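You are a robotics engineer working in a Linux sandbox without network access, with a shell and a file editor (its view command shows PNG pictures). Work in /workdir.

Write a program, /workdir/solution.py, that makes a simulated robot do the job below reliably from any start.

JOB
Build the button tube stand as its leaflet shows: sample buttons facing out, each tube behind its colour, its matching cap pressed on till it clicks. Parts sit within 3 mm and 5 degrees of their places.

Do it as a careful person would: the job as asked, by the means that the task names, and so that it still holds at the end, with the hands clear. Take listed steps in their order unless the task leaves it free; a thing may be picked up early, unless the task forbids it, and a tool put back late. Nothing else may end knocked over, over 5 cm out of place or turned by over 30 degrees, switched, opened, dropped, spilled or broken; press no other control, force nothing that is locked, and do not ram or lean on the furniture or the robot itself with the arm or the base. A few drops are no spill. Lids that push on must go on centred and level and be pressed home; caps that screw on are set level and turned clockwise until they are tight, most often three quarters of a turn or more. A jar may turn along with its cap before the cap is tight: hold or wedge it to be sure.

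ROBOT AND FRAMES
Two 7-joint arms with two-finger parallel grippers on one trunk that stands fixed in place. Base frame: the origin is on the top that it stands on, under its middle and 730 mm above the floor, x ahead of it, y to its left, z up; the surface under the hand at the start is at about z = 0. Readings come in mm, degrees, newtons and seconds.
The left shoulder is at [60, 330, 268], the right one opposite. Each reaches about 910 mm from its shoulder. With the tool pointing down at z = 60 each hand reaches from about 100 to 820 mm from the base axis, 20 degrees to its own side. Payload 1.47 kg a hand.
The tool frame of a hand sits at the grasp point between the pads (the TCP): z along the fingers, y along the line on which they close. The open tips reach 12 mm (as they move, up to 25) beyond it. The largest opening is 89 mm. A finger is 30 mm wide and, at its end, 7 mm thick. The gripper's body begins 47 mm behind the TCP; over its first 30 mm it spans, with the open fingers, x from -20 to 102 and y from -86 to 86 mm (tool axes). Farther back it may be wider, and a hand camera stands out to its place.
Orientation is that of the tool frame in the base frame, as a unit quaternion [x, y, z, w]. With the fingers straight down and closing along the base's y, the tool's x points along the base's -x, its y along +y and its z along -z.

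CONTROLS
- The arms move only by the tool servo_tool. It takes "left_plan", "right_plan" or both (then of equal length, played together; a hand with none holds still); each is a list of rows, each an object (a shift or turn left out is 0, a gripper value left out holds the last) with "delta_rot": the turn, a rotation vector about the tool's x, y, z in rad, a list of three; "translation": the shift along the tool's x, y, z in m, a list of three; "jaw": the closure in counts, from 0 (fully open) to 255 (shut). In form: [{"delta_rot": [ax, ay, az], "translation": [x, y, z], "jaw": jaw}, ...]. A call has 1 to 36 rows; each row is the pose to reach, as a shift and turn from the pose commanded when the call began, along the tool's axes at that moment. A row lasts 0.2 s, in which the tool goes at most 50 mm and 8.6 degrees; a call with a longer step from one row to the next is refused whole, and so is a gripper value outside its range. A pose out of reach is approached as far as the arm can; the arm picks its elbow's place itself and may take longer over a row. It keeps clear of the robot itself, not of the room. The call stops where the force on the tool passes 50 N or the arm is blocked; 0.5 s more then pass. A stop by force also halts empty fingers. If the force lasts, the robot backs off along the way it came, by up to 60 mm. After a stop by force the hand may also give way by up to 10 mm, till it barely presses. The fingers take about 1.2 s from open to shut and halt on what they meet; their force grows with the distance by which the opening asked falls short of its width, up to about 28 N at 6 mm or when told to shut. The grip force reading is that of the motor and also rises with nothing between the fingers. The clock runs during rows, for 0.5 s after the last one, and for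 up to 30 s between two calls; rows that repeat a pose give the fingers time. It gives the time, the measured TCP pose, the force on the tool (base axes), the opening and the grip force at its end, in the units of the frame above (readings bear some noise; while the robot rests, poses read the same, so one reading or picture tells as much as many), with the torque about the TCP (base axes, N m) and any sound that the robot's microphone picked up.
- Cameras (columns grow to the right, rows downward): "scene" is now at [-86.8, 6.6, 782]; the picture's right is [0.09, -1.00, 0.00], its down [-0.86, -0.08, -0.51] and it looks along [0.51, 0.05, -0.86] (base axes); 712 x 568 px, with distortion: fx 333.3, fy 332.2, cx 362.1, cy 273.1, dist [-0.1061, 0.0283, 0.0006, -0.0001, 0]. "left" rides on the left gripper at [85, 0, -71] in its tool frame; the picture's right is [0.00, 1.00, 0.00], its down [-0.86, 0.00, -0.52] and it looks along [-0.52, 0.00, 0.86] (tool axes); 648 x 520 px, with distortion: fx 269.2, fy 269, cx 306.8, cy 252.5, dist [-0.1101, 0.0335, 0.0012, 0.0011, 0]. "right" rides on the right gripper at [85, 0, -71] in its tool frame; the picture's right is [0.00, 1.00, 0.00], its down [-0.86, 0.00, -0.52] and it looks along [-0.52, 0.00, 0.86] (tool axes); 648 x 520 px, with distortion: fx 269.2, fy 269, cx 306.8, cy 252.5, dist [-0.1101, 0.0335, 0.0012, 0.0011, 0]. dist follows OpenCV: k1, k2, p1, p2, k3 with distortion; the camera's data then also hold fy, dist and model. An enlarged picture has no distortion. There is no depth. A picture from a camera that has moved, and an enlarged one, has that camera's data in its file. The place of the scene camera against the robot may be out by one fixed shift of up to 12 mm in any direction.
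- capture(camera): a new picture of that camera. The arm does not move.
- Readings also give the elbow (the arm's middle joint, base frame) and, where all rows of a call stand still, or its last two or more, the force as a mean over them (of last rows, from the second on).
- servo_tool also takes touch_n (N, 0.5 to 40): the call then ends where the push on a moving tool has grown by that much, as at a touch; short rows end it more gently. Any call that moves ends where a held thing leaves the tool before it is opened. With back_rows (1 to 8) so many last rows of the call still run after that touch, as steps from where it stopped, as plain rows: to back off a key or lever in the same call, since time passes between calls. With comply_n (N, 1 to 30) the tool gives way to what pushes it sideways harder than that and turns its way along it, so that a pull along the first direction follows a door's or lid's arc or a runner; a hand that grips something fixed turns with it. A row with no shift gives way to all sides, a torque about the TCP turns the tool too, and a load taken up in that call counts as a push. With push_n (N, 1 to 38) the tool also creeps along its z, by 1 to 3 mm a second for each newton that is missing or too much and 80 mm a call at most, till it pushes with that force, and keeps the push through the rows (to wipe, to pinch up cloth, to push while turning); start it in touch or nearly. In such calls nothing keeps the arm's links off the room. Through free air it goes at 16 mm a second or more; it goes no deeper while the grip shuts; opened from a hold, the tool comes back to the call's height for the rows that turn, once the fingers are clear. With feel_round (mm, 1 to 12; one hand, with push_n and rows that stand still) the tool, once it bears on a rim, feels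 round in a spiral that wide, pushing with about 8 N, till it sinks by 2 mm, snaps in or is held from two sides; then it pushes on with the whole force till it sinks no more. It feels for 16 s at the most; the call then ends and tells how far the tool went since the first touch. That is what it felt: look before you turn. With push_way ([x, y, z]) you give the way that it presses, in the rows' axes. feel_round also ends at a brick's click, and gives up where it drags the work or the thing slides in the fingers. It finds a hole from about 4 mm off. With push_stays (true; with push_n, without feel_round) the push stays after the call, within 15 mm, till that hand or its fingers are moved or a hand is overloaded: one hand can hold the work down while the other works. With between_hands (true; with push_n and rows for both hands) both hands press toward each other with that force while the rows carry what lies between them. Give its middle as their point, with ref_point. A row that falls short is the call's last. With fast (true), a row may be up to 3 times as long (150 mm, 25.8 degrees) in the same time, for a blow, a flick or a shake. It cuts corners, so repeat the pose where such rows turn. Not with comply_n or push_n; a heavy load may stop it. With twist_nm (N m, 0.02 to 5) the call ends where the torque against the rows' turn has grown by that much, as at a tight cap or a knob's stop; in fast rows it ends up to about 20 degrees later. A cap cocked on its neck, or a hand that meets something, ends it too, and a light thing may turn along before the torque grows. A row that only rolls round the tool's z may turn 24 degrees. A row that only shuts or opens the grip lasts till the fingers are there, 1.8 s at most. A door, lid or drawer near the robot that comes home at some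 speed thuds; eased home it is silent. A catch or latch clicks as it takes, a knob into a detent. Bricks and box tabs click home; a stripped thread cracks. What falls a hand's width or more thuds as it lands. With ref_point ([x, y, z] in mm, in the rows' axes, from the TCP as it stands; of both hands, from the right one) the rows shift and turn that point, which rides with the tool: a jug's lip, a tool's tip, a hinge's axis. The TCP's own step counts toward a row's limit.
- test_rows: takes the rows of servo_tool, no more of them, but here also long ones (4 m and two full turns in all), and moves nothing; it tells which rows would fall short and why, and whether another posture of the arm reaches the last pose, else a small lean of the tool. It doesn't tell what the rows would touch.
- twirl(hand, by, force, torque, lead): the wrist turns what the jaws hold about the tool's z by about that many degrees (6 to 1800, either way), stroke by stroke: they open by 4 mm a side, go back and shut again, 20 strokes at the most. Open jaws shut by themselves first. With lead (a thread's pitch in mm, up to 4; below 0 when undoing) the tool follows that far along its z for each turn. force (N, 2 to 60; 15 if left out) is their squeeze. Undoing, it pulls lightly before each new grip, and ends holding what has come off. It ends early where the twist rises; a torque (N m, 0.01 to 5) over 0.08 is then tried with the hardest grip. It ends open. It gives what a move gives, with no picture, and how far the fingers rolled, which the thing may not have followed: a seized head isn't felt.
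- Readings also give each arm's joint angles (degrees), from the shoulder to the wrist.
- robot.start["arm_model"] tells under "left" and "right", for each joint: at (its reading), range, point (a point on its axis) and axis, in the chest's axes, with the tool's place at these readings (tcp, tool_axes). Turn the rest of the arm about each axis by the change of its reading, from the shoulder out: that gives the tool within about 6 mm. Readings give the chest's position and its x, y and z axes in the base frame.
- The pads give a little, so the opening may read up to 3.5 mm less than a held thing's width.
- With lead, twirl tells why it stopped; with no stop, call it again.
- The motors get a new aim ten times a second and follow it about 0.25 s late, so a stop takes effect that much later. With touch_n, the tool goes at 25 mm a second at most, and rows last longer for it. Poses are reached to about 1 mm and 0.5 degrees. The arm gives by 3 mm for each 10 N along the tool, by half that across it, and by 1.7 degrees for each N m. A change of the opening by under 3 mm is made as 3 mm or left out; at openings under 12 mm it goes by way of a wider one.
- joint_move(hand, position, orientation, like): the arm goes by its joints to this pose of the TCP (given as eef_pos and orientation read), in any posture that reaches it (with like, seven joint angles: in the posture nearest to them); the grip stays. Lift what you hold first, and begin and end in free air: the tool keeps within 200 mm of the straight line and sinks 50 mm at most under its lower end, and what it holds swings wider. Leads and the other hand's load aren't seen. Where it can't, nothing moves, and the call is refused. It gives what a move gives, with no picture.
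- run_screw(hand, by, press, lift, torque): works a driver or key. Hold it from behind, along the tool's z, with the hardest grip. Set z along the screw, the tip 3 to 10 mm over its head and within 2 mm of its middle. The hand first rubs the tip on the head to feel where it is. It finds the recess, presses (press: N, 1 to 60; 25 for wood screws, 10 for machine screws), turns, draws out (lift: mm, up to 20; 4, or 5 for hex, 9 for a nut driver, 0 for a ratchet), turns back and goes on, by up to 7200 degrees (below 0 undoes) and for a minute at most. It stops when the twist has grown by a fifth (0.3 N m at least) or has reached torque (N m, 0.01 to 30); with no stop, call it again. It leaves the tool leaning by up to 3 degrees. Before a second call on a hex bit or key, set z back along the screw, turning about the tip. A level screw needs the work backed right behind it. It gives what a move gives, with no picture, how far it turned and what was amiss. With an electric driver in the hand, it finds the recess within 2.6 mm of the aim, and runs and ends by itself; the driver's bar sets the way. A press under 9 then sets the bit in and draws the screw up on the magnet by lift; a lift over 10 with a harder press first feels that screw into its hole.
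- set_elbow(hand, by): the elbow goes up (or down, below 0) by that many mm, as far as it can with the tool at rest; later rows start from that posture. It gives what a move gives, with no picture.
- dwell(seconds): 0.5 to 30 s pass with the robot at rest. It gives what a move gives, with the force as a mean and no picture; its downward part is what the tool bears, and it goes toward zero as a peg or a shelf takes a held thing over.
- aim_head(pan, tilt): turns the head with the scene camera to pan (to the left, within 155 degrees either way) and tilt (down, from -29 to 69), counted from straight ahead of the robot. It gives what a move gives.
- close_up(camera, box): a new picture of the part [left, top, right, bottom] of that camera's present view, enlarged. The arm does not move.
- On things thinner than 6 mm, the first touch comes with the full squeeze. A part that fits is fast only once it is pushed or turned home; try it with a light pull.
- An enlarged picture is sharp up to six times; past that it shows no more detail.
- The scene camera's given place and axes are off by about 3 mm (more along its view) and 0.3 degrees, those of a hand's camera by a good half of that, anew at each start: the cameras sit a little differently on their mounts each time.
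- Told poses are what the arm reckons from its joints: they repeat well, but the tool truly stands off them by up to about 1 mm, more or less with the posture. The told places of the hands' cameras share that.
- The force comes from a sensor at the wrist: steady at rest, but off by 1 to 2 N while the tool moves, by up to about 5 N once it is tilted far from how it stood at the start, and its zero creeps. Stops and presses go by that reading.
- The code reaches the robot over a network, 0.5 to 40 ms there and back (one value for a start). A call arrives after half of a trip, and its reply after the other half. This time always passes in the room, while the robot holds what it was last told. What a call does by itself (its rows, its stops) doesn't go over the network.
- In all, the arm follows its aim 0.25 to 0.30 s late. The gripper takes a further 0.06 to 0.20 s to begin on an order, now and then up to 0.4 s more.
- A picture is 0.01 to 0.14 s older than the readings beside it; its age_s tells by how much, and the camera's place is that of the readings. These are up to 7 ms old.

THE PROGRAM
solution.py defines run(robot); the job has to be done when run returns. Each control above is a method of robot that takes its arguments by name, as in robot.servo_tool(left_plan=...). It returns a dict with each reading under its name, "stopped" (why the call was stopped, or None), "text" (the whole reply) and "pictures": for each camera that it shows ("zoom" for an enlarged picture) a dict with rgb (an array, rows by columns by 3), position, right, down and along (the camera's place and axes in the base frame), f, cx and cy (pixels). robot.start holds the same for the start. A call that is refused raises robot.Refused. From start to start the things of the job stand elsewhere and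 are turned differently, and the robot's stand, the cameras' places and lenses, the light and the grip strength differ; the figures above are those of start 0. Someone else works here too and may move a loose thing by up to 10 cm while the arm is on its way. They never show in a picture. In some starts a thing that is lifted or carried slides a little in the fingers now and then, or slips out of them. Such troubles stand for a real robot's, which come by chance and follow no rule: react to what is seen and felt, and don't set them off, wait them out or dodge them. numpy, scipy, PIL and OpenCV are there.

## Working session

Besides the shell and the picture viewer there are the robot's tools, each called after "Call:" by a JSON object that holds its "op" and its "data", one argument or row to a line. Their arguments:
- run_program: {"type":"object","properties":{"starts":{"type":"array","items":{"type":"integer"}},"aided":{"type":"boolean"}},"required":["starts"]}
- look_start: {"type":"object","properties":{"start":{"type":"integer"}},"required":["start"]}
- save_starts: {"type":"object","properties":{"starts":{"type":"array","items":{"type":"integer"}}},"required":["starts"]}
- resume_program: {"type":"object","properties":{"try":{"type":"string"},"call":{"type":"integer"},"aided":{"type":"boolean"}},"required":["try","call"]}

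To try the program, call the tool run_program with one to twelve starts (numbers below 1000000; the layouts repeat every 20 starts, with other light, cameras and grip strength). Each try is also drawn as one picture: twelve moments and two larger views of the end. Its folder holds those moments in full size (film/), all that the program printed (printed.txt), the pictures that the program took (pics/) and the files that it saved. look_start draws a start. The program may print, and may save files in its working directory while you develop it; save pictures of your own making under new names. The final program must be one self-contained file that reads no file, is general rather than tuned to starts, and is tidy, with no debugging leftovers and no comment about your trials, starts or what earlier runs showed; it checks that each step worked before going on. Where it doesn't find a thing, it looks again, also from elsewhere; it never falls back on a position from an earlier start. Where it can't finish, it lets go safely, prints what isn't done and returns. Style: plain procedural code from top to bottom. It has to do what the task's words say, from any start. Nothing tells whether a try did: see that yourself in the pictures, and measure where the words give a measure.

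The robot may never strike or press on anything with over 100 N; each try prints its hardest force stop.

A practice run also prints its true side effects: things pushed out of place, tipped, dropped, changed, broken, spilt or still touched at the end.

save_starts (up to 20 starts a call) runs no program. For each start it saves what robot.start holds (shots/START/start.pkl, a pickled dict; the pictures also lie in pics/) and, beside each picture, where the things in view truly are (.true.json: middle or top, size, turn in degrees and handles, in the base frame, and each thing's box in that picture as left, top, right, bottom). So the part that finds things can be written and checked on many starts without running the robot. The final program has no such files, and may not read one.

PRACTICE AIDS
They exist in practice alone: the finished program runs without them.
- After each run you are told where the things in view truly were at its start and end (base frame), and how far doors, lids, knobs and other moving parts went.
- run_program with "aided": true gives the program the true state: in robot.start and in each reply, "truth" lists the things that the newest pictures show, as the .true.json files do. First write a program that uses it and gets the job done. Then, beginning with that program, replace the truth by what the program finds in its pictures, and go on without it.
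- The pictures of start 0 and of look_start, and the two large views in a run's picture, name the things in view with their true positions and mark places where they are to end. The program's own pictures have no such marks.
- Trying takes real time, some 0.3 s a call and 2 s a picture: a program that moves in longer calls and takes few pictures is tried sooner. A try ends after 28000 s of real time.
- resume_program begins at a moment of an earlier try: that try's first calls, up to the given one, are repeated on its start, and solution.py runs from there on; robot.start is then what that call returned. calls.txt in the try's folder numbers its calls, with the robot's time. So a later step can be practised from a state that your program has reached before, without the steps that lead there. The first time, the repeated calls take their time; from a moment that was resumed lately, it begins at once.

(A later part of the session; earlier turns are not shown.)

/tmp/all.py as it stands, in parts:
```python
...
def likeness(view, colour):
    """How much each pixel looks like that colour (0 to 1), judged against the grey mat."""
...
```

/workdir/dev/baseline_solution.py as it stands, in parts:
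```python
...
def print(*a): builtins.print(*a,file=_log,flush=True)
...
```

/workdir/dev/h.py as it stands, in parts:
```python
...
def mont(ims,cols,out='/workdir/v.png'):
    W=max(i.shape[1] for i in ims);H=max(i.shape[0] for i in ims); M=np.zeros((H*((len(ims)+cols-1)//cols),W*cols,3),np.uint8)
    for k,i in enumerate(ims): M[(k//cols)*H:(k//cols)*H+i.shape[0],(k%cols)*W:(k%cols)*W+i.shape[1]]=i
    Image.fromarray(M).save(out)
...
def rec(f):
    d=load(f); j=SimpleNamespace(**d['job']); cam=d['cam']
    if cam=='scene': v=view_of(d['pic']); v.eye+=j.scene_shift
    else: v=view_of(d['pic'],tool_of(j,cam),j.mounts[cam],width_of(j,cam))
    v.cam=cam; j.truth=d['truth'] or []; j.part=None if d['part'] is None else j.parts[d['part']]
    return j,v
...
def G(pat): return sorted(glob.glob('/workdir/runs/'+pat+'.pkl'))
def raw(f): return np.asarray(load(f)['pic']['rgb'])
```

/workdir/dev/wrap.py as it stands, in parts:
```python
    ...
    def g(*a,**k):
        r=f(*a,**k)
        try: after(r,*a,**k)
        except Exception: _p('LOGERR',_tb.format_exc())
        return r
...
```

Call:
{"op": "run_program", "data": {
  "starts": [18,19,20,21,22,23],
  "aided": true
}}

```text
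start 18: the program ran to its end; ended at 477 s after 315 calls; force stops 0; side effects: none; picture: runs/015_start18/film.png
truly, at the start (base frame, mm): holed plate middle [405.0, -100.0, 26.0], turned -90.0 degrees; sample strip middle [488.0, -100.0, 31.0], turned -90.0 degrees; end piece middle [270.0, 145.0, 45.0], turned -90.0 degrees; end piece middle [270.0, -345.0, 45.0], turned -90.0 degrees; orange button tube middle [415.0, 195.0, 54.0], turned -90.0 degrees; pink button tube middle [350.0, 125.0, 54.0], turned -90.0 degrees; purple button tube middle [480.0, 195.0, 54.0], turned -90.0 degrees; blue button tube middle [350.0, 265.0, 54.0], turned -90.0 degrees; teal button tube middle [415.0, 265.0, 54.0], turned -90.0 degrees; white button tube middle [350.0, 195.0, 54.0], turned -90.0 degrees; black button tube middle [415.0, 125.0, 54.0], turned -90.0 degrees; orange tube cap middle [350.0, -395.0, 19.0], turned -90.0 degrees; pink tube cap middle [415.0, -465.0, 19.0], turned -90.0 degrees; purple tube cap middle [415.0, -325.0, 19.0], turned -90.0 degrees; blue tube cap middle [480.0, -395.0, 19.0], turned -90.0 degrees; teal tube cap middle [350.0, -325.0, 19.0], turned -90.0 degrees
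truly, at the end (base frame, mm): holed plate middle [303.0, -101.0, 78.0], turned -90.0 degrees; sample strip middle [255.0, -102.0, 41.0], turned -90.0 degrees; end piece middle [302.0, 52.0, 56.0], turned -90.0 degrees; end piece middle [304.0, -254.0, 56.0], turned -90.0 degrees; orange button tube middle [302.0, 18.0, 64.0], turned -98.0 degrees; pink button tube middle [302.0, -22.0, 64.0], turned -100.0 degrees; purple button tube middle [303.0, -62.0, 64.0], turned -103.0 degrees; blue button tube middle [303.0, -101.0, 64.0], turned -92.0 degrees; teal button tube middle [303.0, -142.0, 64.0], turned -101.0 degrees; white button tube middle [304.0, -182.0, 64.0], turned -104.0 degrees; black button tube middle [304.0, -221.0, 64.0], turned -102.0 degrees; orange tube cap middle [302.0, 18.0, 107.0], turned -89.0 degrees; pink tube cap middle [302.0, -22.0, 107.0], turned -103.0 degrees; purple tube cap middle [303.0, -62.0, 107.0], turned -98.0 degrees; blue tube cap middle [303.0, -101.0, 107.0], turned -104.0 degrees; teal tube cap middle [303.0, -142.0, 107.0], turned -103.0 degrees
The stand is built.

start 19: the program ran to its end; ended at 520 s after 318 calls; force stops 0; side effects: none; picture: runs/015_start19/film.png
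truly, at the start (base frame, mm): holed plate middle [355.0, 0.0, 26.0], turned -90.0 degrees; sample strip middle [438.0, 0.0, 31.0], turned -90.0 degrees; end piece middle [220.0, 245.0, 45.0], turned -90.0 degrees; end piece middle [220.0, -245.0, 45.0], turned -90.0 degrees; orange button tube middle [365.0, 295.0, 54.0], turned -90.0 degrees; pink button tube middle [300.0, 225.0, 54.0], turned -90.0 degrees; purple button tube middle [430.0, 295.0, 54.0], turned -90.0 degrees; blue button tube middle [300.0, 365.0, 54.0], turned -90.0 degrees; teal button tube middle [382.0, 379.0, 54.0], turned -146.0 degrees; white button tube middle [300.0, 295.0, 54.0], turned -90.0 degrees; black button tube middle [365.0, 225.0, 54.0], turned -90.0 degrees; orange tube cap middle [300.0, -295.0, 19.0], turned -90.0 degrees; pink tube cap middle [365.0, -365.0, 19.0], turned -90.0 degrees; purple tube cap middle [381.0, -215.0, 19.0], turned 171.0 degrees; blue tube cap middle [449.0, -278.0, 19.0], turned -117.0 degrees; teal tube cap middle [300.0, -225.0, 19.0], turned -90.0 degrees
truly, at the end (base frame, mm): holed plate middle [251.0, -2.0, 78.0], turned -92.0 degrees; sample strip middle [202.0, -10.0, 48.0], turned -92.0 degrees; end piece middle [256.0, 151.0, 56.0], turned -92.0 degrees; end piece middle [244.0, -155.0, 56.0], turned -92.0 degrees; orange button tube middle [255.0, 117.0, 64.0], turned -94.0 degrees; pink button tube middle [254.0, 77.0, 64.0], turned -100.0 degrees; purple button tube middle [252.0, 37.0, 64.0], turned -104.0 degrees; blue button tube middle [251.0, -2.0, 64.0], turned -100.0 degrees; teal button tube middle [249.0, -43.0, 64.0], turned -152.0 degrees; white button tube middle [247.0, -83.0, 64.0], turned -98.0 degrees; black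 button tube middle [245.0, -122.0, 64.0], turned -100.0 degrees; orange tube cap middle [255.0, 117.0, 107.0], turned -99.0 degrees; pink tube cap middle [254.0, 77.0, 107.0], turned -103.0 degrees; purple tube cap middle [252.0, 37.0, 107.0], turned 163.0 degrees; blue tube cap middle [251.0, -2.0, 107.0], turned -125.0 degrees; teal tube cap middle [249.0, -43.0, 107.0], turned -106.0 degrees
The stand is built.

start 20: the program ran to its end; ended at 290 s after 194 calls; force stops 0; side effects: none; picture: runs/015_start20/film.png
truly, at the start (base frame, mm): holed plate middle [355.0, 0.0, 26.0], turned -90.0 degrees; sample strip middle [438.0, 0.0, 31.0], turned -90.0 degrees; end piece middle [220.0, 245.0, 45.0], turned -90.0 degrees; end piece middle [220.0, -245.0, 45.0], turned -90.0 degrees; orange button tube middle [365.0, 295.0, 54.0], turned -90.0 degrees; pink button tube middle [300.0, 225.0, 54.0], turned -90.0 degrees; purple button tube middle [430.0, 295.0, 54.0], turned -90.0 degrees; blue button tube middle [300.0, 365.0, 54.0], turned -90.0 degrees; teal button tube middle [365.0, 365.0, 54.0], turned -90.0 degrees; white button tube middle [300.0, 295.0, 54.0], turned -90.0 degrees; black button tube middle [365.0, 225.0, 54.0], turned -90.0 degrees; orange tube cap middle [300.0, -295.0, 19.0], turned -90.0 degrees; pink tube cap middle [384.0, -365.0, 19.0], turned 150.0 degrees; purple tube cap middle [365.0, -225.0, 19.0], turned -90.0 degrees; blue tube cap middle [433.0, -277.0, 19.0], turned 91.0 degrees; teal tube cap middle [300.0, -225.0, 19.0], turned -90.0 degrees
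truly, at the end (base frame, mm): holed plate middle [253.0, -3.0, 78.0], turned -90.0 degrees; sample strip middle [204.0, -4.0, 41.0], turned -90.0 degrees; end piece middle [252.0, 150.0, 56.0], turned -90.0 degrees; end piece middle [253.0, -156.0, 56.0], turned -90.0 degrees; orange button tube middle [365.0, 295.0, 54.0], turned -90.0 degrees; pink button tube middle [253.0, 77.0, 64.0], turned -99.0 degrees; purple button tube middle [253.0, 36.0, 64.0], turned -89.0 degrees; blue button tube middle [253.0, -3.0, 64.0], turned -92.0 degrees; teal button tube middle [365.0, 365.0, 54.0], turned -90.0 degrees; white button tube middle [300.0, 295.0, 54.0], turned -90.0 degrees; black button tube middle [365.0, 225.0, 54.0], turned -90.0 degrees; orange tube cap middle [300.0, -295.0, 19.0], turned -90.0 degrees; pink tube cap middle [384.0, -365.0, 19.0], turned 150.0 degrees; purple tube cap middle [365.0, -225.0, 19.0], turned -90.0 degrees; blue tube cap middle [433.0, -277.0, 19.0], turned 91.0 degrees; teal tube cap middle [300.0, -225.0, 19.0], turned -90.0 degrees
Not done: orange tube, black tube, white tube, teal tube, blue cap, purple cap, pink cap, orange cap, black cap, white cap, teal cap

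start 21: the program ran to its end; ended at 471 s after 314 calls; force stops 0; side effects: none; picture: runs/015_start21/film.png
truly, at the start (base frame, mm): holed plate middle [405.0, 50.0, 26.0], turned -90.0 degrees; sample strip middle [488.0, 50.0, 31.0], turned -90.0 degrees; end piece middle [270.0, 295.0, 45.0], turned -90.0 degrees; end piece middle [270.0, -195.0, 45.0], turned -90.0 degrees; orange button tube middle [415.0, 345.0, 54.0], turned -90.0 degrees; pink button tube middle [350.0, 275.0, 54.0], turned -90.0 degrees; purple button tube middle [480.0, 345.0, 54.0], turned -90.0 degrees; blue button tube middle [350.0, 415.0, 54.0], turned -90.0 degrees; teal button tube middle [415.0, 415.0, 54.0], turned -90.0 degrees; white button tube middle [350.0, 345.0, 54.0], turned -90.0 degrees; black button tube middle [415.0, 275.0, 54.0], turned -90.0 degrees; orange tube cap middle [350.0, -245.0, 19.0], turned -90.0 degrees; pink tube cap middle [415.0, -315.0, 19.0], turned -90.0 degrees; purple tube cap middle [398.0, -168.0, 19.0], turned -81.0 degrees; blue tube cap middle [480.0, -245.0, 19.0], turned -90.0 degrees; teal tube cap middle [350.0, -175.0, 19.0], turned -90.0 degrees
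truly, at the end (base frame, mm): holed plate middle [303.0, 49.0, 78.0], turned -90.0 degrees; sample strip middle [254.0, 49.0, 41.0], turned -90.0 degrees; end piece middle [303.0, 202.0, 56.0], turned -90.0 degrees; end piece middle [303.0, -104.0, 56.0], turned -90.0 degrees; orange button tube middle [303.0, 169.0, 64.0], turned -97.0 degrees; pink button tube middle [303.0, 128.0, 64.0], turned -99.0 degrees; purple button tube middle [303.0, 88.0, 64.0], turned -99.0 degrees; blue button tube middle [303.0, 48.0, 64.0], turned -105.0 degrees; teal button tube middle [303.0, 8.0, 64.0], turned -96.0 degrees; white button tube middle [302.0, -31.0, 64.0], turned -96.0 degrees; black button tube middle [302.0, -71.0, 64.0], turned -97.0 degrees; orange tube cap middle [303.0, 169.0, 107.0], turned -92.0 degrees; pink tube cap middle [303.0, 128.0, 107.0], turned -145.0 degrees; purple tube cap middle [303.0, 88.0, 107.0], turned -153.0 degrees; blue tube cap middle [303.0, 48.0, 107.0], turned -108.0 degrees; teal tube cap middle [303.0, 8.0, 107.0], turned -95.0 degrees
The stand is built.

start 22: the program ran to its end; ended at 298 s after 196 calls; force stops 0; side effects: none; picture: runs/015_start22/film.png
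truly, at the start (base frame, mm): holed plate middle [355.0, 0.0, 26.0], turned -90.0 degrees; sample strip middle [438.0, 0.0, 31.0], turned -90.0 degrees; end piece middle [220.0, 245.0, 45.0], turned -90.0 degrees; end piece middle [220.0, -245.0, 45.0], turned -90.0 degrees; orange button tube middle [365.0, 295.0, 54.0], turned -90.0 degrees; pink button tube middle [300.0, 225.0, 54.0], turned -90.0 degrees; purple button tube middle [430.0, 295.0, 54.0], turned -90.0 degrees; blue button tube middle [300.0, 365.0, 54.0], turned -90.0 degrees; teal button tube middle [365.0, 365.0, 54.0], turned -90.0 degrees; white button tube middle [300.0, 295.0, 54.0], turned -90.0 degrees; black button tube middle [365.0, 225.0, 54.0], turned -90.0 degrees; orange tube cap middle [319.0, -309.0, 19.0], turned 88.0 degrees; pink tube cap middle [365.0, -365.0, 19.0], turned -90.0 degrees; purple tube cap middle [365.0, -225.0, 19.0], turned -90.0 degrees; blue tube cap middle [441.0, -290.0, 19.0], turned 115.0 degrees; teal tube cap middle [300.0, -225.0, 19.0], turned -90.0 degrees
truly, at the end (base frame, mm): holed plate middle [253.0, 0.0, 78.0], turned -90.0 degrees; sample strip middle [204.0, 1.0, 41.0], turned -90.0 degrees; end piece middle [252.0, 153.0, 56.0], turned -90.0 degrees; end piece middle [252.0, -153.0, 56.0], turned -90.0 degrees; orange button tube middle [365.0, 295.0, 54.0], turned -90.0 degrees; pink button tube middle [253.0, 80.0, 64.0], turned -96.0 degrees; purple button tube middle [252.0, 40.0, 64.0], turned -93.0 degrees; blue button tube middle [253.0, 0.0, 64.0], turned -90.0 degrees; teal button tube middle [365.0, 365.0, 54.0], turned -90.0 degrees; white button tube middle [300.0, 295.0, 54.0], turned -90.0 degrees; black button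 tube middle [365.0, 225.0, 54.0], turned -90.0 degrees; orange tube cap middle [262.0, -291.0, 19.0], turned 89.0 degrees; pink tube cap middle [365.0, -365.0, 19.0], turned -90.0 degrees; purple tube cap middle [365.0, -225.0, 19.0], turned -90.0 degrees; blue tube cap middle [441.0, -290.0, 19.0], turned 115.0 degrees; teal tube cap middle [300.0, -225.0, 19.0], turned -90.0 degrees
Not done: orange tube, black tube, white tube, teal tube, blue cap, purple cap, pink cap, orange cap, black cap, white cap, teal cap

start 23: the program ran to its end; ended at 270 s after 174 calls; force stops 0; side effects: none; picture: runs/015_start23/film.png
truly, at the start (base frame, mm): holed plate middle [355.0, 0.0, 26.0], turned -90.0 degrees; sample strip middle [438.0, 0.0, 31.0], turned -90.0 degrees; end piece middle [220.0, 245.0, 45.0], turned -90.0 degrees; end piece middle [220.0, -245.0, 45.0], turned -90.0 degrees; orange button tube middle [365.0, 295.0, 54.0], turned -90.0 degrees; pink button tube middle [300.0, 225.0, 54.0], turned -90.0 degrees; purple button tube middle [430.0, 295.0, 54.0], turned -90.0 degrees; blue button tube middle [300.0, 365.0, 54.0], turned -90.0 degrees; teal button tube middle [365.0, 365.0, 54.0], turned -90.0 degrees; white button tube middle [300.0, 295.0, 54.0], turned -90.0 degrees; black button tube middle [365.0, 225.0, 54.0], turned -90.0 degrees; orange tube cap middle [300.0, -295.0, 19.0], turned -90.0 degrees; pink tube cap middle [365.0, -365.0, 19.0], turned -90.0 degrees; purple tube cap middle [365.0, -225.0, 19.0], turned -90.0 degrees; blue tube cap middle [430.0, -295.0, 19.0], turned -90.0 degrees; teal tube cap middle [286.0, -207.0, 19.0], turned -18.0 degrees
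truly, at the end (base frame, mm): holed plate middle [253.0, -1.0, 78.0], turned -90.0 degrees; sample strip middle [204.0, -1.0, 41.0], turned -90.0 degrees; end piece middle [253.0, 152.0, 56.0], turned -90.0 degrees; end piece middle [253.0, -154.0, 56.0], turned -90.0 degrees; orange button tube middle [365.0, 295.0, 54.0], turned -90.0 degrees; pink button tube middle [253.0, 79.0, 64.0], turned -97.0 degrees; purple button tube middle [253.0, 39.0, 64.0], turned -103.0 degrees; blue button tube middle [253.0, -1.0, 64.0], turned -102.0 degrees; teal button tube middle [365.0, 365.0, 54.0], turned -90.0 degrees; white button tube middle [300.0, 295.0, 54.0], turned -90.0 degrees; black button tube middle [365.0, 225.0, 54.0], turned -90.0 degrees; orange tube cap middle [300.0, -295.0, 19.0], turned -90.0 degrees; pink tube cap middle [365.0, -365.0, 19.0], turned -90.0 degrees; purple tube cap middle [365.0, -225.0, 19.0], turned -90.0 degrees; blue tube cap middle [430.0, -295.0, 19.0], turned -90.0 degrees; teal tube cap middle [286.0, -207.0, 19.0], turned -18.0 degrees
Not done: orange tube, black tube, white tube, teal tube, blue cap, purple cap, pink cap, orange cap, black cap, white cap, teal cap
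```

```bash
cd /workdir/runs; for s in 20 22 23; do echo "#### $s"; sed -n '/== orange tube/,$p' 015_start$s/log.txt | cut -c1-200 | head -24; done
```

```text
#### 20
== orange tube
  144 l 221.8 servo at [252.9  77.6 204.8] hd 90.2 ln 0.0 F [-0.3, -0.3, -0.3] w 42.4 J [ 41 -29  11 148   6  61 -42]   
  145 l 224.0 joint at [300.  449.8 330.8] hd 90.0 ln 0.3 F [0.0, -0.3, -0.2] w 42.4 J [ -27  -42    0  135    0   86 -117]   
  146 r 228.9 joint at [ 305.6 -290.9  205.1] hd 93.9 ln 0.1 F [0.1, 0.2, 0.0] w 66.5 J [  8 -46   1 158   1  68  94]   
  147 r 229.8 servo at [ 305.9 -290.8  155.2] hd 93.9 ln 0.3 F [0.3, 0.5, -0.2] w 42.4 J [  7 -42   2 164   1  58  94]   
  148 r 231.2 servo at [ 305.7 -291.1  134.6] hd 93.9 ln 0.3 F [0.1, 0.4, -0.1] w 42.4 J [  7 -40   2 167   2  53  94] {'touch_n': 6}  
   pic 149 032_orange_tube_pick_right
   track orange tube score 0.20 sup 0.40 moved [-0.89 -0.34 -0.  ] err [ -60.1  -586.35   -0.  ] yaw 0.00 tilt 0.0/0
  150 r 232.2 servo at [ 305.5 -291.1  135. ] hd 93.9 ln 0.1 F [0.2, 0.4, -0.1] w 42.4 J [  7 -40   2 167   2  53  94]   
  151 r 234.1 servo at [ 304.3 -291.3  100.2] hd 94.0 ln 0.3 F [0.1, 0.3, 0.0] w 42.4 J [  7 -34   2 170   2  44  94] {'touch_n': 6}  
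  152 r 235.7 servo at [ 304.2 -291.3  100.3] hd 94.0 ln 0.3 F [0.1, 0.2, -0.3] w 0.0 J [  7 -35   3 171   2  44  94]   
  153 r 237.3 servo at [ 304.2 -291.3  100.2] hd 94.0 ln 0.3 F [0.3, 0.3, -0.2] w 42.4 J [  7 -35   3 171   2  44  94]   
  154 r 238.0 servo at [ 304.9 -291.3  135.1] hd 93.9 ln 0.4 F [0.1, 0.1, -0.1] w 42.4 J [  7 -40   3 167   2  53  94]   
   !! take orange tube False
  155 r 238.8 servo at [ 304.1 -291.4  154.6] hd 93.9 ln 0.5 F [0.0, 0.2, -0.3] w 42.4 J [  7 -43   3 165   2  57  94]   
  156 r 241.6 servo at [ 305.3 -192.2  240.7] hd 180.1 ln 0.1 F [0.1, 0.0, -0.2] w 42.4 J [ 36 -39  -5 148  -3  70  33]   
   pic 157 033_orange_tube_relocate_right
  158 r 243.2 servo at [ 304.4 -391.6  239.5] hd 179.9 ln 0.5 F [-0.1, 0.0, 0.5] w 42.4 J [ 21 -52 -27 151 -21  78   8]   
   pic 159 034_orange_tube_relocate_right
   pic 160 035_orange_tube_relocate_scene
   search orange tube score 0.21 [ 302.33 -289.6    54.  ] err [ -62.67 -584.6     0.  ] yaw 0.00 tilt 0.0/0
   !! relocate orange tube True
  161 r 245.8 servo at [ 301.9 -289.8  154.1] hd 120.3 ln 0.1 F [0.5, 0.0, -0.2] w 42.4 J [ 14 -43  -5 165  -4  58  72]   
  162 r 247.1 servo at [ 302.  -289.5  134.7] hd 120.5 ln 0.1 F [0.2, -0.1, 0.2] w 42.4 J [ 14 -41  -5 167  -4  53  72] {'touch_n': 6}  
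#### 22
== orange tube
  142 l 216.7 servo at [252.1  77.8 205.3] hd 90.3 ln 0.2 F [-0.2, 0.1, -0.2] w 42.4 J [ 14 -36  34 147  21  65 -56]   
  143 l 218.6 joint at [299.6 450.4 330. ] hd 90.0 ln 0.3 F [0.3, 0.0, -0.2] w 42.4 J [ -27  -42    0  135    0   86 -117]   
  144 r 223.3 joint at [ 319.7 -305.   204.8] hd 98.2 ln 0.3 F [0.1, -0.3, 0.4] w 14.4 J [  4 -42   1 156   1  66  86]   
  145 r 224.3 servo at [ 319.1 -305.3  155. ] hd 98.3 ln 0.1 F [-0.3, -0.5, 0.3] w 42.4 J [  4 -39   2 163   1  56  86]   
  146 r 225.7 servo at [ 319.4 -305.1  134.7] hd 98.4 ln 0.2 F [0.2, -0.5, 0.7] w 42.4 J [  4 -36   2 165   2  51  86] {'touch_n': 6}  
   pic 147 032_orange_tube_pick_right
   track orange tube score 0.15 sup 0.31 moved [0.33 1.36 0.  ] err [ -45.38 -598.54    0.  ] yaw 0.00 tilt 0.0/0
  148 r 226.6 servo at [ 319.1 -303.1  134.9] hd 98.4 ln 0.0 F [-0.2, -0.3, 0.5] w 42.4 J [  4 -36   2 165   2  51  86]   
  149 r 228.6 servo at [ 319.4 -303.5   99.8] hd 98.4 ln 0.2 F [-0.1, -0.4, 0.4] w 42.4 J [  4 -30   2 168   2  42  86] {'touch_n': 6}  
  150 r 230.0 servo at [ 319.4 -303.5   99.7] hd 98.4 ln 0.2 F [-0.1, -0.4, 0.4] w 0.0 J [  4 -30   2 168   2  42  86]   
  151 r 231.3 servo at [ 319.3 -303.5  100. ] hd 98.4 ln 0.2 F [0.2, -0.3, 0.4] w 41.9 J [  4 -31   3 168   2  42  86]   
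  152 r 232.3 servo at [ 319.5 -303.   135.6] hd 98.2 ln 0.2 F [0.2, -0.6, 0.2] w 41.9 J [  4 -36   3 165   2  51  86]   
   !! take orange tube False
  153 r 233.0 servo at [ 319.8 -303.2  155.1] hd 98.4 ln 0.2 F [0.2, 0.0, 0.4] w 41.9 J [  3 -39   3 163   2  56  86]   
  154 r 235.8 servo at [ 319.8 -203.3  239.8] hd 180.1 ln 0.3 F [-0.1, -0.3, 0.5] w 41.9 J [ 31 -37  -4 147  -3  70  29]   
   pic 155 033_orange_tube_relocate_right
  156 r 237.6 servo at [ 319.6 -403.8  239.6] hd 179.9 ln 0.2 F [0.1, -0.4, 0.7] w 41.9 J [ 17 -47 -26 149 -19  75   3]   
   pic 157 034_orange_tube_relocate_right
   pic 158 035_orange_tube_relocate_scene
   search orange tube score 0.24 [ 261.39 -288.41   54.  ] err [-103.61 -583.41   -0.  ] yaw 0.00 tilt 0.0/0
   !! relocate orange tube True
  159 r 240.8 servo at [ 261.2 -288.2  154.3] hd 95.4 ln 0.5 F [0.2, -0.5, 0.7] w 41.9 J [  4 -56   8 171   7  66  90]   
  160 r 242.2 servo at [ 261.6 -288.4  135.1] hd 95.5 ln 0.2 F [0.2, -0.4, 0.5] w 41.9 J [  4 -54   8 173   8  61  90] {'touch_n': 6}  
#### 23
== orange tube
  130 l 198.2 servo at [252.6  80.1 204.6] hd 90.3 ln 0.2 F [0.2, 0.1, 0.2] w 42.4 J [ 17 -35  32 148  20  64 -55]   
  131 l 201.0 joint at [300.1 449.3 330.2] hd 90.0 ln 0.1 F [0.3, -0.1, 0.1] w 42.4 J [ -27  -42    0  135    0   86 -117]   
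  132 r 205.9 joint at [ 303.8 -290.5  205.2] hd 92.4 ln 0.1 F [0.4, -0.2, -0.1] w 14.4 J [  8 -46   2 158   1  68  96]   
  133 r 206.9 servo at [ 304.  -290.7  154.6] hd 92.4 ln 0.2 F [0.5, -0.2, 0.1] w 42.4 J [  7 -42   2 165   2  58  95]   
  134 r 208.3 servo at [ 303.7 -290.8  135.5] hd 92.4 ln 0.1 F [0.1, 0.0, -0.1] w 42.4 J [  7 -40   2 167   2  53  95] {'touch_n': 6}  
   pic 135 027_orange_tube_pick_right
   track orange tube score 0.23 sup 0.29 moved [-0.45 -6.72  0.  ] err [ -61.3  -592.28    0.  ] yaw 0.00 tilt 0.0/0
  136 r 209.3 servo at [ 304.  -297.3  135.4] hd 92.4 ln 0.1 F [0.0, 0.1, 0.0] w 42.4 J [  6 -40   2 167   1  53  94]   
  137 r 211.3 servo at [ 303.5 -297.1   99.7] hd 92.4 ln 0.3 F [0.2, 0.0, 0.0] w 42.4 J [  6 -35   2 171   1  44  94] {'touch_n': 6}  
  138 r 212.9 servo at [ 303.4 -297.1   99.7] hd 92.4 ln 0.1 F [0.2, 0.0, 0.0] w 0.0 J [  6 -35   2 171   1  44  94]   
  139 r 214.5 servo at [ 303.4 -297.1   99.6] hd 92.4 ln 0.1 F [0.3, 0.0, -0.1] w 42.4 J [  6 -35   2 171   1  44  94]   
  140 r 215.3 servo at [ 303.3 -297.   135.2] hd 92.4 ln 0.2 F [-0.1, 0.1, 0.0] w 42.4 J [  6 -41   2 167   2  53  94]   
   !! take orange tube False
  141 r 216.1 servo at [ 303.4 -296.9  154.9] hd 92.4 ln 0.2 F [0.3, -0.2, 0.0] w 42.4 J [  7 -43   1 165   0  58  95]   
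  142 r 218.8 servo at [ 303.4 -197.8  239.6] hd 180.3 ln 0.4 F [0.2, -0.2, -0.2] w 42.4 J [ 36 -41  -6 150  -4  71  32]   
   pic 143 028_orange_tube_relocate_right
  144 r 220.5 servo at [ 303.4 -398.2  239.8] hd 180.2 ln 0.5 F [0.4, -0.2, 0.2] w 42.4 J [ 21 -53 -28 151 -22  79   8]   
   pic 145 029_orange_tube_relocate_right
   pic 146 030_orange_tube_relocate_scene
   search orange tube score 0.24 [ 298.77 -289.12   54.  ] err [ -66.23 -584.12   -0.  ] yaw 0.00 tilt 0.0/0
   !! relocate orange tube True
  147 r 223.1 servo at [ 298.7 -289.2  154.5] hd 123.0 ln 0.3 F [-0.2, -0.1, -0.2] w 42.4 J [ 15 -44  -6 166  -5  59  71]   
  148 r 224.5 servo at [ 298.9 -289.2  134.8] hd 123.1 ln 0.1 F [0.1, 0.1, 0.2] w 42.4 J [ 15 -42  -6 168  -5  54  71] {'touch_n': 6}  
```

```bash
cd /workdir/runs && sed -n '/== sample strip/,/== blue tube/p' 015_start19/log.txt | cut -c1-230; grep -c RIM 015_*/log.txt; grep -h RIM 015_*/log.txt | sort | uniq -c; grep "!!" 015_*/log.txt
```

```text
== sample strip
  65 r 120.3 servo at [251.7   3.2 204.2] hd 88.7 ln 0.3 F [-0.2, -0.1, 0.0] w 66.4 J [ 59 -15   1 136   0  59 151]   
  66 r 126.2 joint at [ 299.6 -449.9  330. ] hd 269.8 ln 0.1 F [-0.1, -0.2, -0.1] w 66.4 J [ -27  -42    0  135    0   86 -117]   
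  67 l 128.3 joint at [438.7  11.8 204.9] hd 90.4 ln 0.0 F [-0.1, 0.4, -0.6] w 26.0 J [ 39   6   1 114   0  60 -49]   
  68 l 129.2 servo at [438.8  12.  154.5] hd 90.4 ln 0.2 F [0.0, 0.1, 0.0] w 29.9 J [ 38   9   2 118   0  52 -49]   
  69 l 132.4 servo at [438.9  12.2  90.7] hd 90.4 ln 0.1 F [0.3, 0.1, -0.4] w 29.9 J [ 38  16   2 122  -1  43 -49] {'touch_n': 6}  
   pic 70 015_sample_strip_pick_left
   track sample strip score 0.87 sup 0.68 moved [-1.2  -0.19  0.  ] err [-0.07 11.79  0.  ] yaw 0.14 tilt 0.0/0
  71 l 133.3 servo at [437.6  12.   90.9] hd 90.4 ln 0.1 F [0.1, 0.0, -0.2] w 29.9 J [ 38  15   2 122  -1  42 -49]   
  72 l 135.3 servo at [438.3  11.6  56.5] hd 89.8 ln 0.2 F [0.3, 0.1, -0.2] w 29.9 J [ 38  20   2 123  -1  38 -49] {'touch_n': 6}  
  73 l 136.6 servo at [437.9  11.8  56.1] hd 89.8 ln 0.2 F [0.5, -0.1, -0.3] w 10.3 J [ 38  20   2 123  -1  38 -49]   
  74 l 138.2 servo at [437.4  11.6 149.6] hd 89.8 ln 0.2 F [0.0, 0.3, -0.9] w 10.3 J [ 37  10   3 119  -1  52 -50]   
  75 l 140.5 servo at [181.    4.2 150.1] hd 89.0 ln 0.4 F [0.4, -0.2, -0.6] w 10.3 J [ 53 -18  16 148   6  50 -26]   
   pic 76 016_sample_strip_set_in_left
   hold sample strip [-0.   -2.16 25.49] err [ 0.08 11.38 -0.39] yaw 0.03 tilt 0.6/1
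   track holed plate score 0.57 sup 0.93 moved [-0.27  0.12  0.  ] err [-0.12 -0.12  0.  ] yaw -0.12 tilt 0.0/0
   stand True base [238.88   3.12  21.  ] no truth
  77 l 141.9 servo at [202.8   4.2 150.7] hd 88.9 ln 0.1 F [0.0, 0.1, -0.8] w 10.3 J [ 52 -16  14 147   6  49 -29]   
  78 l 143.2 servo at [202.4   4.7  95.9] hd 89.1 ln 3.0 F [0.1, 0.1, -0.6] w 10.3 J [ 51  -7  16 148   1  41 -25]   
  79 l 144.4 servo at [202.9   4.1  80.4] hd 89.0 ln 2.7 F [0.0, 0.6, 1.7] w 10.3 J [ 50  -5  17 149   0  38 -24] {'touch_n': 4}  
  80 l 145.2 servo at [203.4  -0.7  80.5] hd 88.5 ln 2.9 F [0.6, 1.2, 4.3] w 10.3 J [ 50  -4  17 148   0  38 -24] {'touch_n': 6}  
  81 l 146.4 servo at [202.3   0.9  73.3] hd 88.5 ln 1.6 F [-0.1, 0.8, 1.1] w 10.3 J [ 50  -4  17 150   0  35 -25] {'touch_n': 8} stopped in row 1 (left hand): the force on the tool changed by as much 
  82 l 147.4 servo at [202.3   1.2  73.3] hd 88.5 ln 1.6 F [-0.2, 0.8, 0.6] w 10.3 J [ 50  -4  17 150   0  35 -25] {'touch_n': 5} stopped in row 1 (left hand): the force on the tool changed by as much 
  83 l 148.4 servo at [202.5   0.7  73.2] hd 88.5 ln 1.8 F [-0.3, 0.6, 1.1] w 10.3 J [ 50  -4  17 150   0  35 -25] {'touch_n': 12} stopped in row 1 (left hand): the force on the tool changed by as much 
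  84 l 165.6 servo at [202.2   1.3  72.2] hd 87.7 ln 1.6 F [-4.8, 2.5, 8.5] w 10.3 J [ 50  -4  18 150   1  35 -26] {'push_n': 8, 'feel_round': 4}  
   RIM sample_strip
  85 l 167.0 servo at [201.9   1.4  72.2] hd 87.7 ln 1.6 F [0.0, 0.0, -0.1] w 14.7 J [ 50  -4  18 150   1  35 -26]   
  86 l 168.1 servo at [203.4   0.6 113.7] hd 87.7 ln 2.0 F [0.5, 0.7, -0.8] w 14.7 J [ 50 -10  17 147   3  44 -28]   
   pic 87 017_sample_strip_check_seated_left
   track holed plate score 0.44 sup 0.90 moved [-0.36 -5.69  0.  ] err [0.52 0.19 0.  ] yaw -0.24 tilt 0.0/0
   stand True base [238.53  -2.34  21.  ] no truth
   check sample strip True err [ 1.55  9.07 -7.  ] yaw -0.24 tilt 0.0/3
== blue tube
015_start18/log.txt:1
015_start19/log.txt:2
015_start20/log.txt:0
015_start21/log.txt:1
015_start22/log.txt:0
015_start23/log.txt:0
      1    RIM blue_cap
      1    RIM end_piece
      1    RIM pink_cap
      1    RIM sample_strip
015_start20/log.txt:   !! relocate orange cap True
015_start20/log.txt:   !! take orange tube False
015_start20/log.txt:   !! relocate orange tube True
015_start20/log.txt:   !! take orange tube False
015_start20/log.txt:   !! relocate orange tube True
015_start20/log.txt:   !! take orange tube False
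015_start20/log.txt:   !! relocate orange tube True
015_start22/log.txt:   !! relocate orange cap True
015_start22/log.txt:   !! take orange tube False
015_start22/log.txt:   !! relocate orange tube True
015_start22/log.txt:   !! take orange tube False
015_start22/log.txt:   !! relocate orange tube True
015_start22/log.txt:   !! take orange tube False
015_start22/log.txt:   !! relocate orange tube True
015_start23/log.txt:   !! take orange tube False
015_start23/log.txt:   !! relocate orange tube True
015_start23/log.txt:   !! take orange tube False
015_start23/log.txt:   !! relocate orange tube True
015_start23/log.txt:   !! take orange tube False
015_start23/log.txt:   !! relocate orange tube True
```

```bash
cd /workdir/runs && python - <<'E'
import re,glob,collections,numpy as np
D=collections.defaultdict(list)
for f in sorted(glob.glob('015_*/log.txt')):
    ctx=''
    for l in open(f):
        m=re.match(r'\s+pic \d+ \d+_(.*)_(pick|set_in|check_seated|survey|relocate)_',l)
        if m: ctx=m[2]
        m=re.match(r'\s+(track|search|hold|check|stand) (?:True |False )?([a-z ]+?) (?:score ([\d.]+) )?(?:sup ([\d.]+) )?(?:moved|\[|True|False).*?(?:err \[([^\]]*)\] yaw (\S+))?( tilt.*|no truth)$',l)
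        if m:
            e=[float(x) for x in m[5].split()] if m[5] else [np.nan]*3
            n=m[2]
            if m[1] in('hold','check','stand'): n=n.split()[-1]
            D[(m[1],ctx if m[1]=='track' else '',n)].append([float(m[3] or 'nan'),float(m[4] or 'nan')]+e+[float(m[6] or 'nan')])
np.set_printoptions(precision=2,suppress=True,linewidth=200)
import warnings; warnings.simplefilter('ignore')
for k in sorted(D):
    a=np.array(D[k]); g=a[~(np.abs(a[:,2:4]).max(1)>30)]
    print(*k,len(g),'score',np.sort(g[:,0])[[0,len(g)//2]],'sup',np.sort(g[:,1])[[0,len(g)//2]],'mean',np.nanmean(g[:,2:],0),'max',np.nanmax(np.abs(g[:,2:]),0), 'BAD' if len(g)<len(a) else '',a[np.abs(a[:,2:4]).max(1)>30,0])
E
```

```text
check  cap 21 score [nan nan] sup [nan nan] mean [ 0.47  0.73 -0.13  0.  ] max [1.29 1.48 1.   0.  ]  []
check  piece 12 score [nan nan] sup [nan nan] mean [-0.06  0.2   0.    0.17] max [1.35 0.88 0.   0.98]  []
check  plate 6 score [nan nan] sup [nan nan] mean [-0.03 -0.38  0.    0.03] max [1.09 1.11 0.   0.24]  []
check  strip 6 score [nan nan] sup [nan nan] mean [ 0.86  1.72 -1.17  0.02] max [1.55 9.07 7.   0.45]  []
check  tube 30 score [nan nan] sup [nan nan] mean [-0.03  0.2   0.    0.  ] max [0.97 2.33 0.   0.  ]  []
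hold  cap 21 score [nan nan] sup [nan nan] mean [-0.01 -0.15 -0.63  0.  ] max [1.03 0.87 1.19 0.  ]  []
hold  piece 12 score [nan nan] sup [nan nan] mean [-0.28 -0.08 -0.08  0.04] max [1.44 0.53 0.48 0.34]  []
hold  plate 6 score [nan nan] sup [nan nan] mean [-0.09  0.15 -0.05  0.19] max [0.94 0.66 0.78 0.3 ]  []
hold  strip 6 score [nan nan] sup [nan nan] mean [ 0.34  2.14 -0.36  0.1 ] max [ 0.85 11.38  0.79  0.37]  []
hold  tube 30 score [nan nan] sup [nan nan] mean [ 0.08 -0.16 -0.1   0.  ] max [1.56 2.65 0.69 0.  ]  []
search  base 6 score [0.6  0.62] sup [nan nan] mean [nan nan nan nan] max [nan nan nan nan]  []
search  black cap 6 score [0.63 0.71] sup [nan nan] mean [nan nan nan nan] max [nan nan nan nan]  []
search  black tube 6 score [0.55 0.61] sup [nan nan] mean [-1.29 -0.13  0.    0.  ] max [2.06 2.29 0.   0.  ]  []
search  blue cap 6 score [0.56 0.59] sup [nan nan] mean [0.5  0.56 0.   0.  ] max [1.72 1.92 0.   0.  ]  []
search  blue tube 6 score [0.39 0.45] sup [nan nan] mean [-0.18  0.32  0.    0.  ] max [1.04 1.55 0.   0.  ]  []
search  end piece 12 score [0.47 0.54] sup [nan nan] mean [ 0.18  0.05 -0.5   0.37] max [1.98 1.97 0.5  1.43]  []
search  holed plate 6 score [0.63 0.67] sup [nan nan] mean [0.48 0.23 0.   0.08] max [1.04 2.04 0.   0.26]  []
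search  orange cap 3 score [0.73 0.75] sup [nan nan] mean [0.87 0.9  0.   0.  ] max [1.78 1.62 0.   0.  ] BAD [0.19 0.23 0.19 0.25 0.2 ]
search  orange tube 3 score [0.25 0.27] sup [nan nan] mean [0.26 0.92 0.   0.  ] max [0.75 1.4  0.   0.  ] BAD [0.25 0.21 0.22 0.22 0.24 0.24 0.25 0.24 0.26 0.24 0.25 0.24]
search  pink cap 6 score [0.52 0.57] sup [nan nan] mean [0.47 1.02 0.   0.  ] max [1.85 2.72 0.   0.  ]  []
search  pink tube 6 score [0.33 0.35] sup [nan nan] mean [-0.12  0.29  0.    0.  ] max [0.85 1.55 0.   0.  ]  []
search  purple cap 6 score [0.52 0.6 ] sup [nan nan] mean [0.41 0.36 0.   0.  ] max [1.43 1.72 0.   0.  ]  []
search  purple tube 6 score [0.41 0.5 ] sup [nan nan] mean [-0.21  1.26  0.    0.  ] max [0.88 2.77 0.   0.  ]  []
search  sample strip 6 score [0.58 0.63] sup [nan nan] mean [ 4.21  2.21  0.   -0.07] max [ 5.13 12.    0.    0.33]  []
search  teal cap 6 score [0.63 0.69] sup [nan nan] mean [0.66 0.45 0.   0.  ] max [1.83 1.62 0.   0.  ]  []
search  teal tube 6 score [0.26 0.37] sup [nan nan] mean [-0.21  0.53  0.    0.  ] max [1.46 1.66 0.   0.  ]  []
search  white cap 6 score [0.46 0.5 ] sup [nan nan] mean [nan nan nan nan] max [nan nan nan nan]  []
search  white tube 6 score [0.33 0.39] sup [nan nan] mean [0.36 0.87 0.   0.  ] max [1.32 2.2  0.   0.  ]  []
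stand  base 48 score [nan nan] sup [nan nan] mean [nan nan nan nan] max [nan nan nan nan]  []
stand  plate 60 score [nan nan] sup [nan nan] mean [0.18 0.05 0.   0.15] max [1.37 2.33 0.   0.75]  []
stand  tube 42 score [nan nan] sup [nan nan] mean [0.34 0.61 0.   0.  ] max [1.67 1.86 0.   0.  ]  []
track check_seated base 18 score [0.49 0.55] sup [0.88 0.93] mean [nan nan nan nan] max [nan nan nan nan]  []
track check_seated holed plate 57 score [0.24 0.39] sup [0.66 0.79] mean [0.17 0.05 0.   0.12] max [1.41 2.33 0.   0.75]  []
track pick black cap 3 score [0.61 0.67] sup [0.69 0.72] mean [nan nan nan nan] max [nan nan nan nan]  []
track pick black tube 3 score [0.8  0.81] sup [0.73 0.74] mean [-0.48 -0.73  0.    0.  ] max [0.91 1.05 0.   0.  ]  []
track pick blue cap 3 score [0.78 0.84] sup [0.77 0.78] mean [ 0.42 -0.24  0.    0.  ] max [0.7  0.88 0.   0.  ]  []
track pick blue tube 6 score [0.53 0.61] sup [0.72 0.77] mean [ 0.07 -0.74  0.    0.  ] max [0.32 1.39 0.   0.  ]  []
track pick end piece 12 score [0.61 0.67] sup [0.87 0.9 ] mean [-0.12  0.06 -0.5   0.21] max [1.61 0.43 0.5  0.77]  []
track pick holed plate 6 score [0.63 0.7 ] sup [0.85 0.91] mean [0.04 0.14 0.   0.08] max [0.96 0.78 0.   0.27]  []
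track pick orange cap 3 score [0.42 0.48] sup [0.79 0.83] mean [0.29 0.02 0.   0.  ] max [0.84 0.1  0.   0.  ]  []
track pick orange tube 3 score [0.35 0.37] sup [0.71 0.74] mean [-0.04 -0.34  0.    0.  ] max [0.28 0.61 0.   0.  ] BAD [0.2  0.21 0.33 0.15 0.19 0.38 0.23 0.29 0.27]
track pick pink cap 3 score [0.71 0.78] sup [0.77 0.78] mean [ 0.5  -0.01  0.    0.  ] max [0.83 0.62 0.   0.  ]  []
track pick pink tube 6 score [0.49 0.53] sup [0.68 0.71] mean [ 0.25 -0.36  0.    0.  ] max [0.66 1.75 0.   0.  ]  []
track pick purple cap 3 score [0.72 0.76] sup [0.76 0.77] mean [0.47 0.08 0.   0.  ] max [0.84 0.48 0.   0.  ]  []
track pick purple tube 6 score [0.38 0.43] sup [0.69 0.75] mean [-0.22  0.3   0.    0.  ] max [0.36 1.1  0.   0.  ]  []
track pick sample strip 6 score [0.82 0.85] sup [0.68 0.76] mean [-0.18  2.36  0.    0.04] max [ 0.84 11.79  0.    0.14]  []
track pick teal cap 3 score [0.74 0.77] sup [0.77 0.8 ] mean [0.26 0.02 0.   0.  ] max [0.74 0.11 0.   0.  ]  []
track pick teal tube 3 score [0.45 0.46] sup [0.63 0.66] mean [-0.27 -0.34  0.    0.  ] max [0.41 0.66 0.   0.  ]  []
track pick white cap 3 score [0.58 0.65] sup [0.77 0.77] mean [nan nan nan nan] max [nan nan nan nan]  []
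track pick white tube 3 score [0.23 0.26] sup [0.47 0.52] mean [1.7  1.14 0.   0.  ] max [2.84 3.25 0.   0.  ]  []
track set_in base 18 score [0.44 0.53] sup [0.82 0.91] mean [nan nan nan nan] max [nan nan nan nan]  []
track set_in holed plate 57 score [0.18 0.3 ] sup [0.63 0.77] mean [0.14 0.05 0.   0.1 ] max [1.3  1.47 0.   0.73]  []
track survey base 12 score [0.56 0.65] sup [0.63 0.82] mean [nan nan nan nan] max [nan nan nan nan]  []
```

```bash
cd /workdir/dev && cat > t16.py <<'E'
from h import *
ims=[]
for f in G('015_start20/00[234]*')+G('015_start19/005*'):
    j,v=rec(f); ims.append(raw(f))
    if 'samples' not in f: ims.append((np.dstack([likeness(v,'orange'),likeness(v,'white'),likeness(v,'brown')])*255).astype(np.uint8))
mont([ims[i] for i in(0,2,6,1,3)],3)
E
python t16.py
```

```text
(no output)
```

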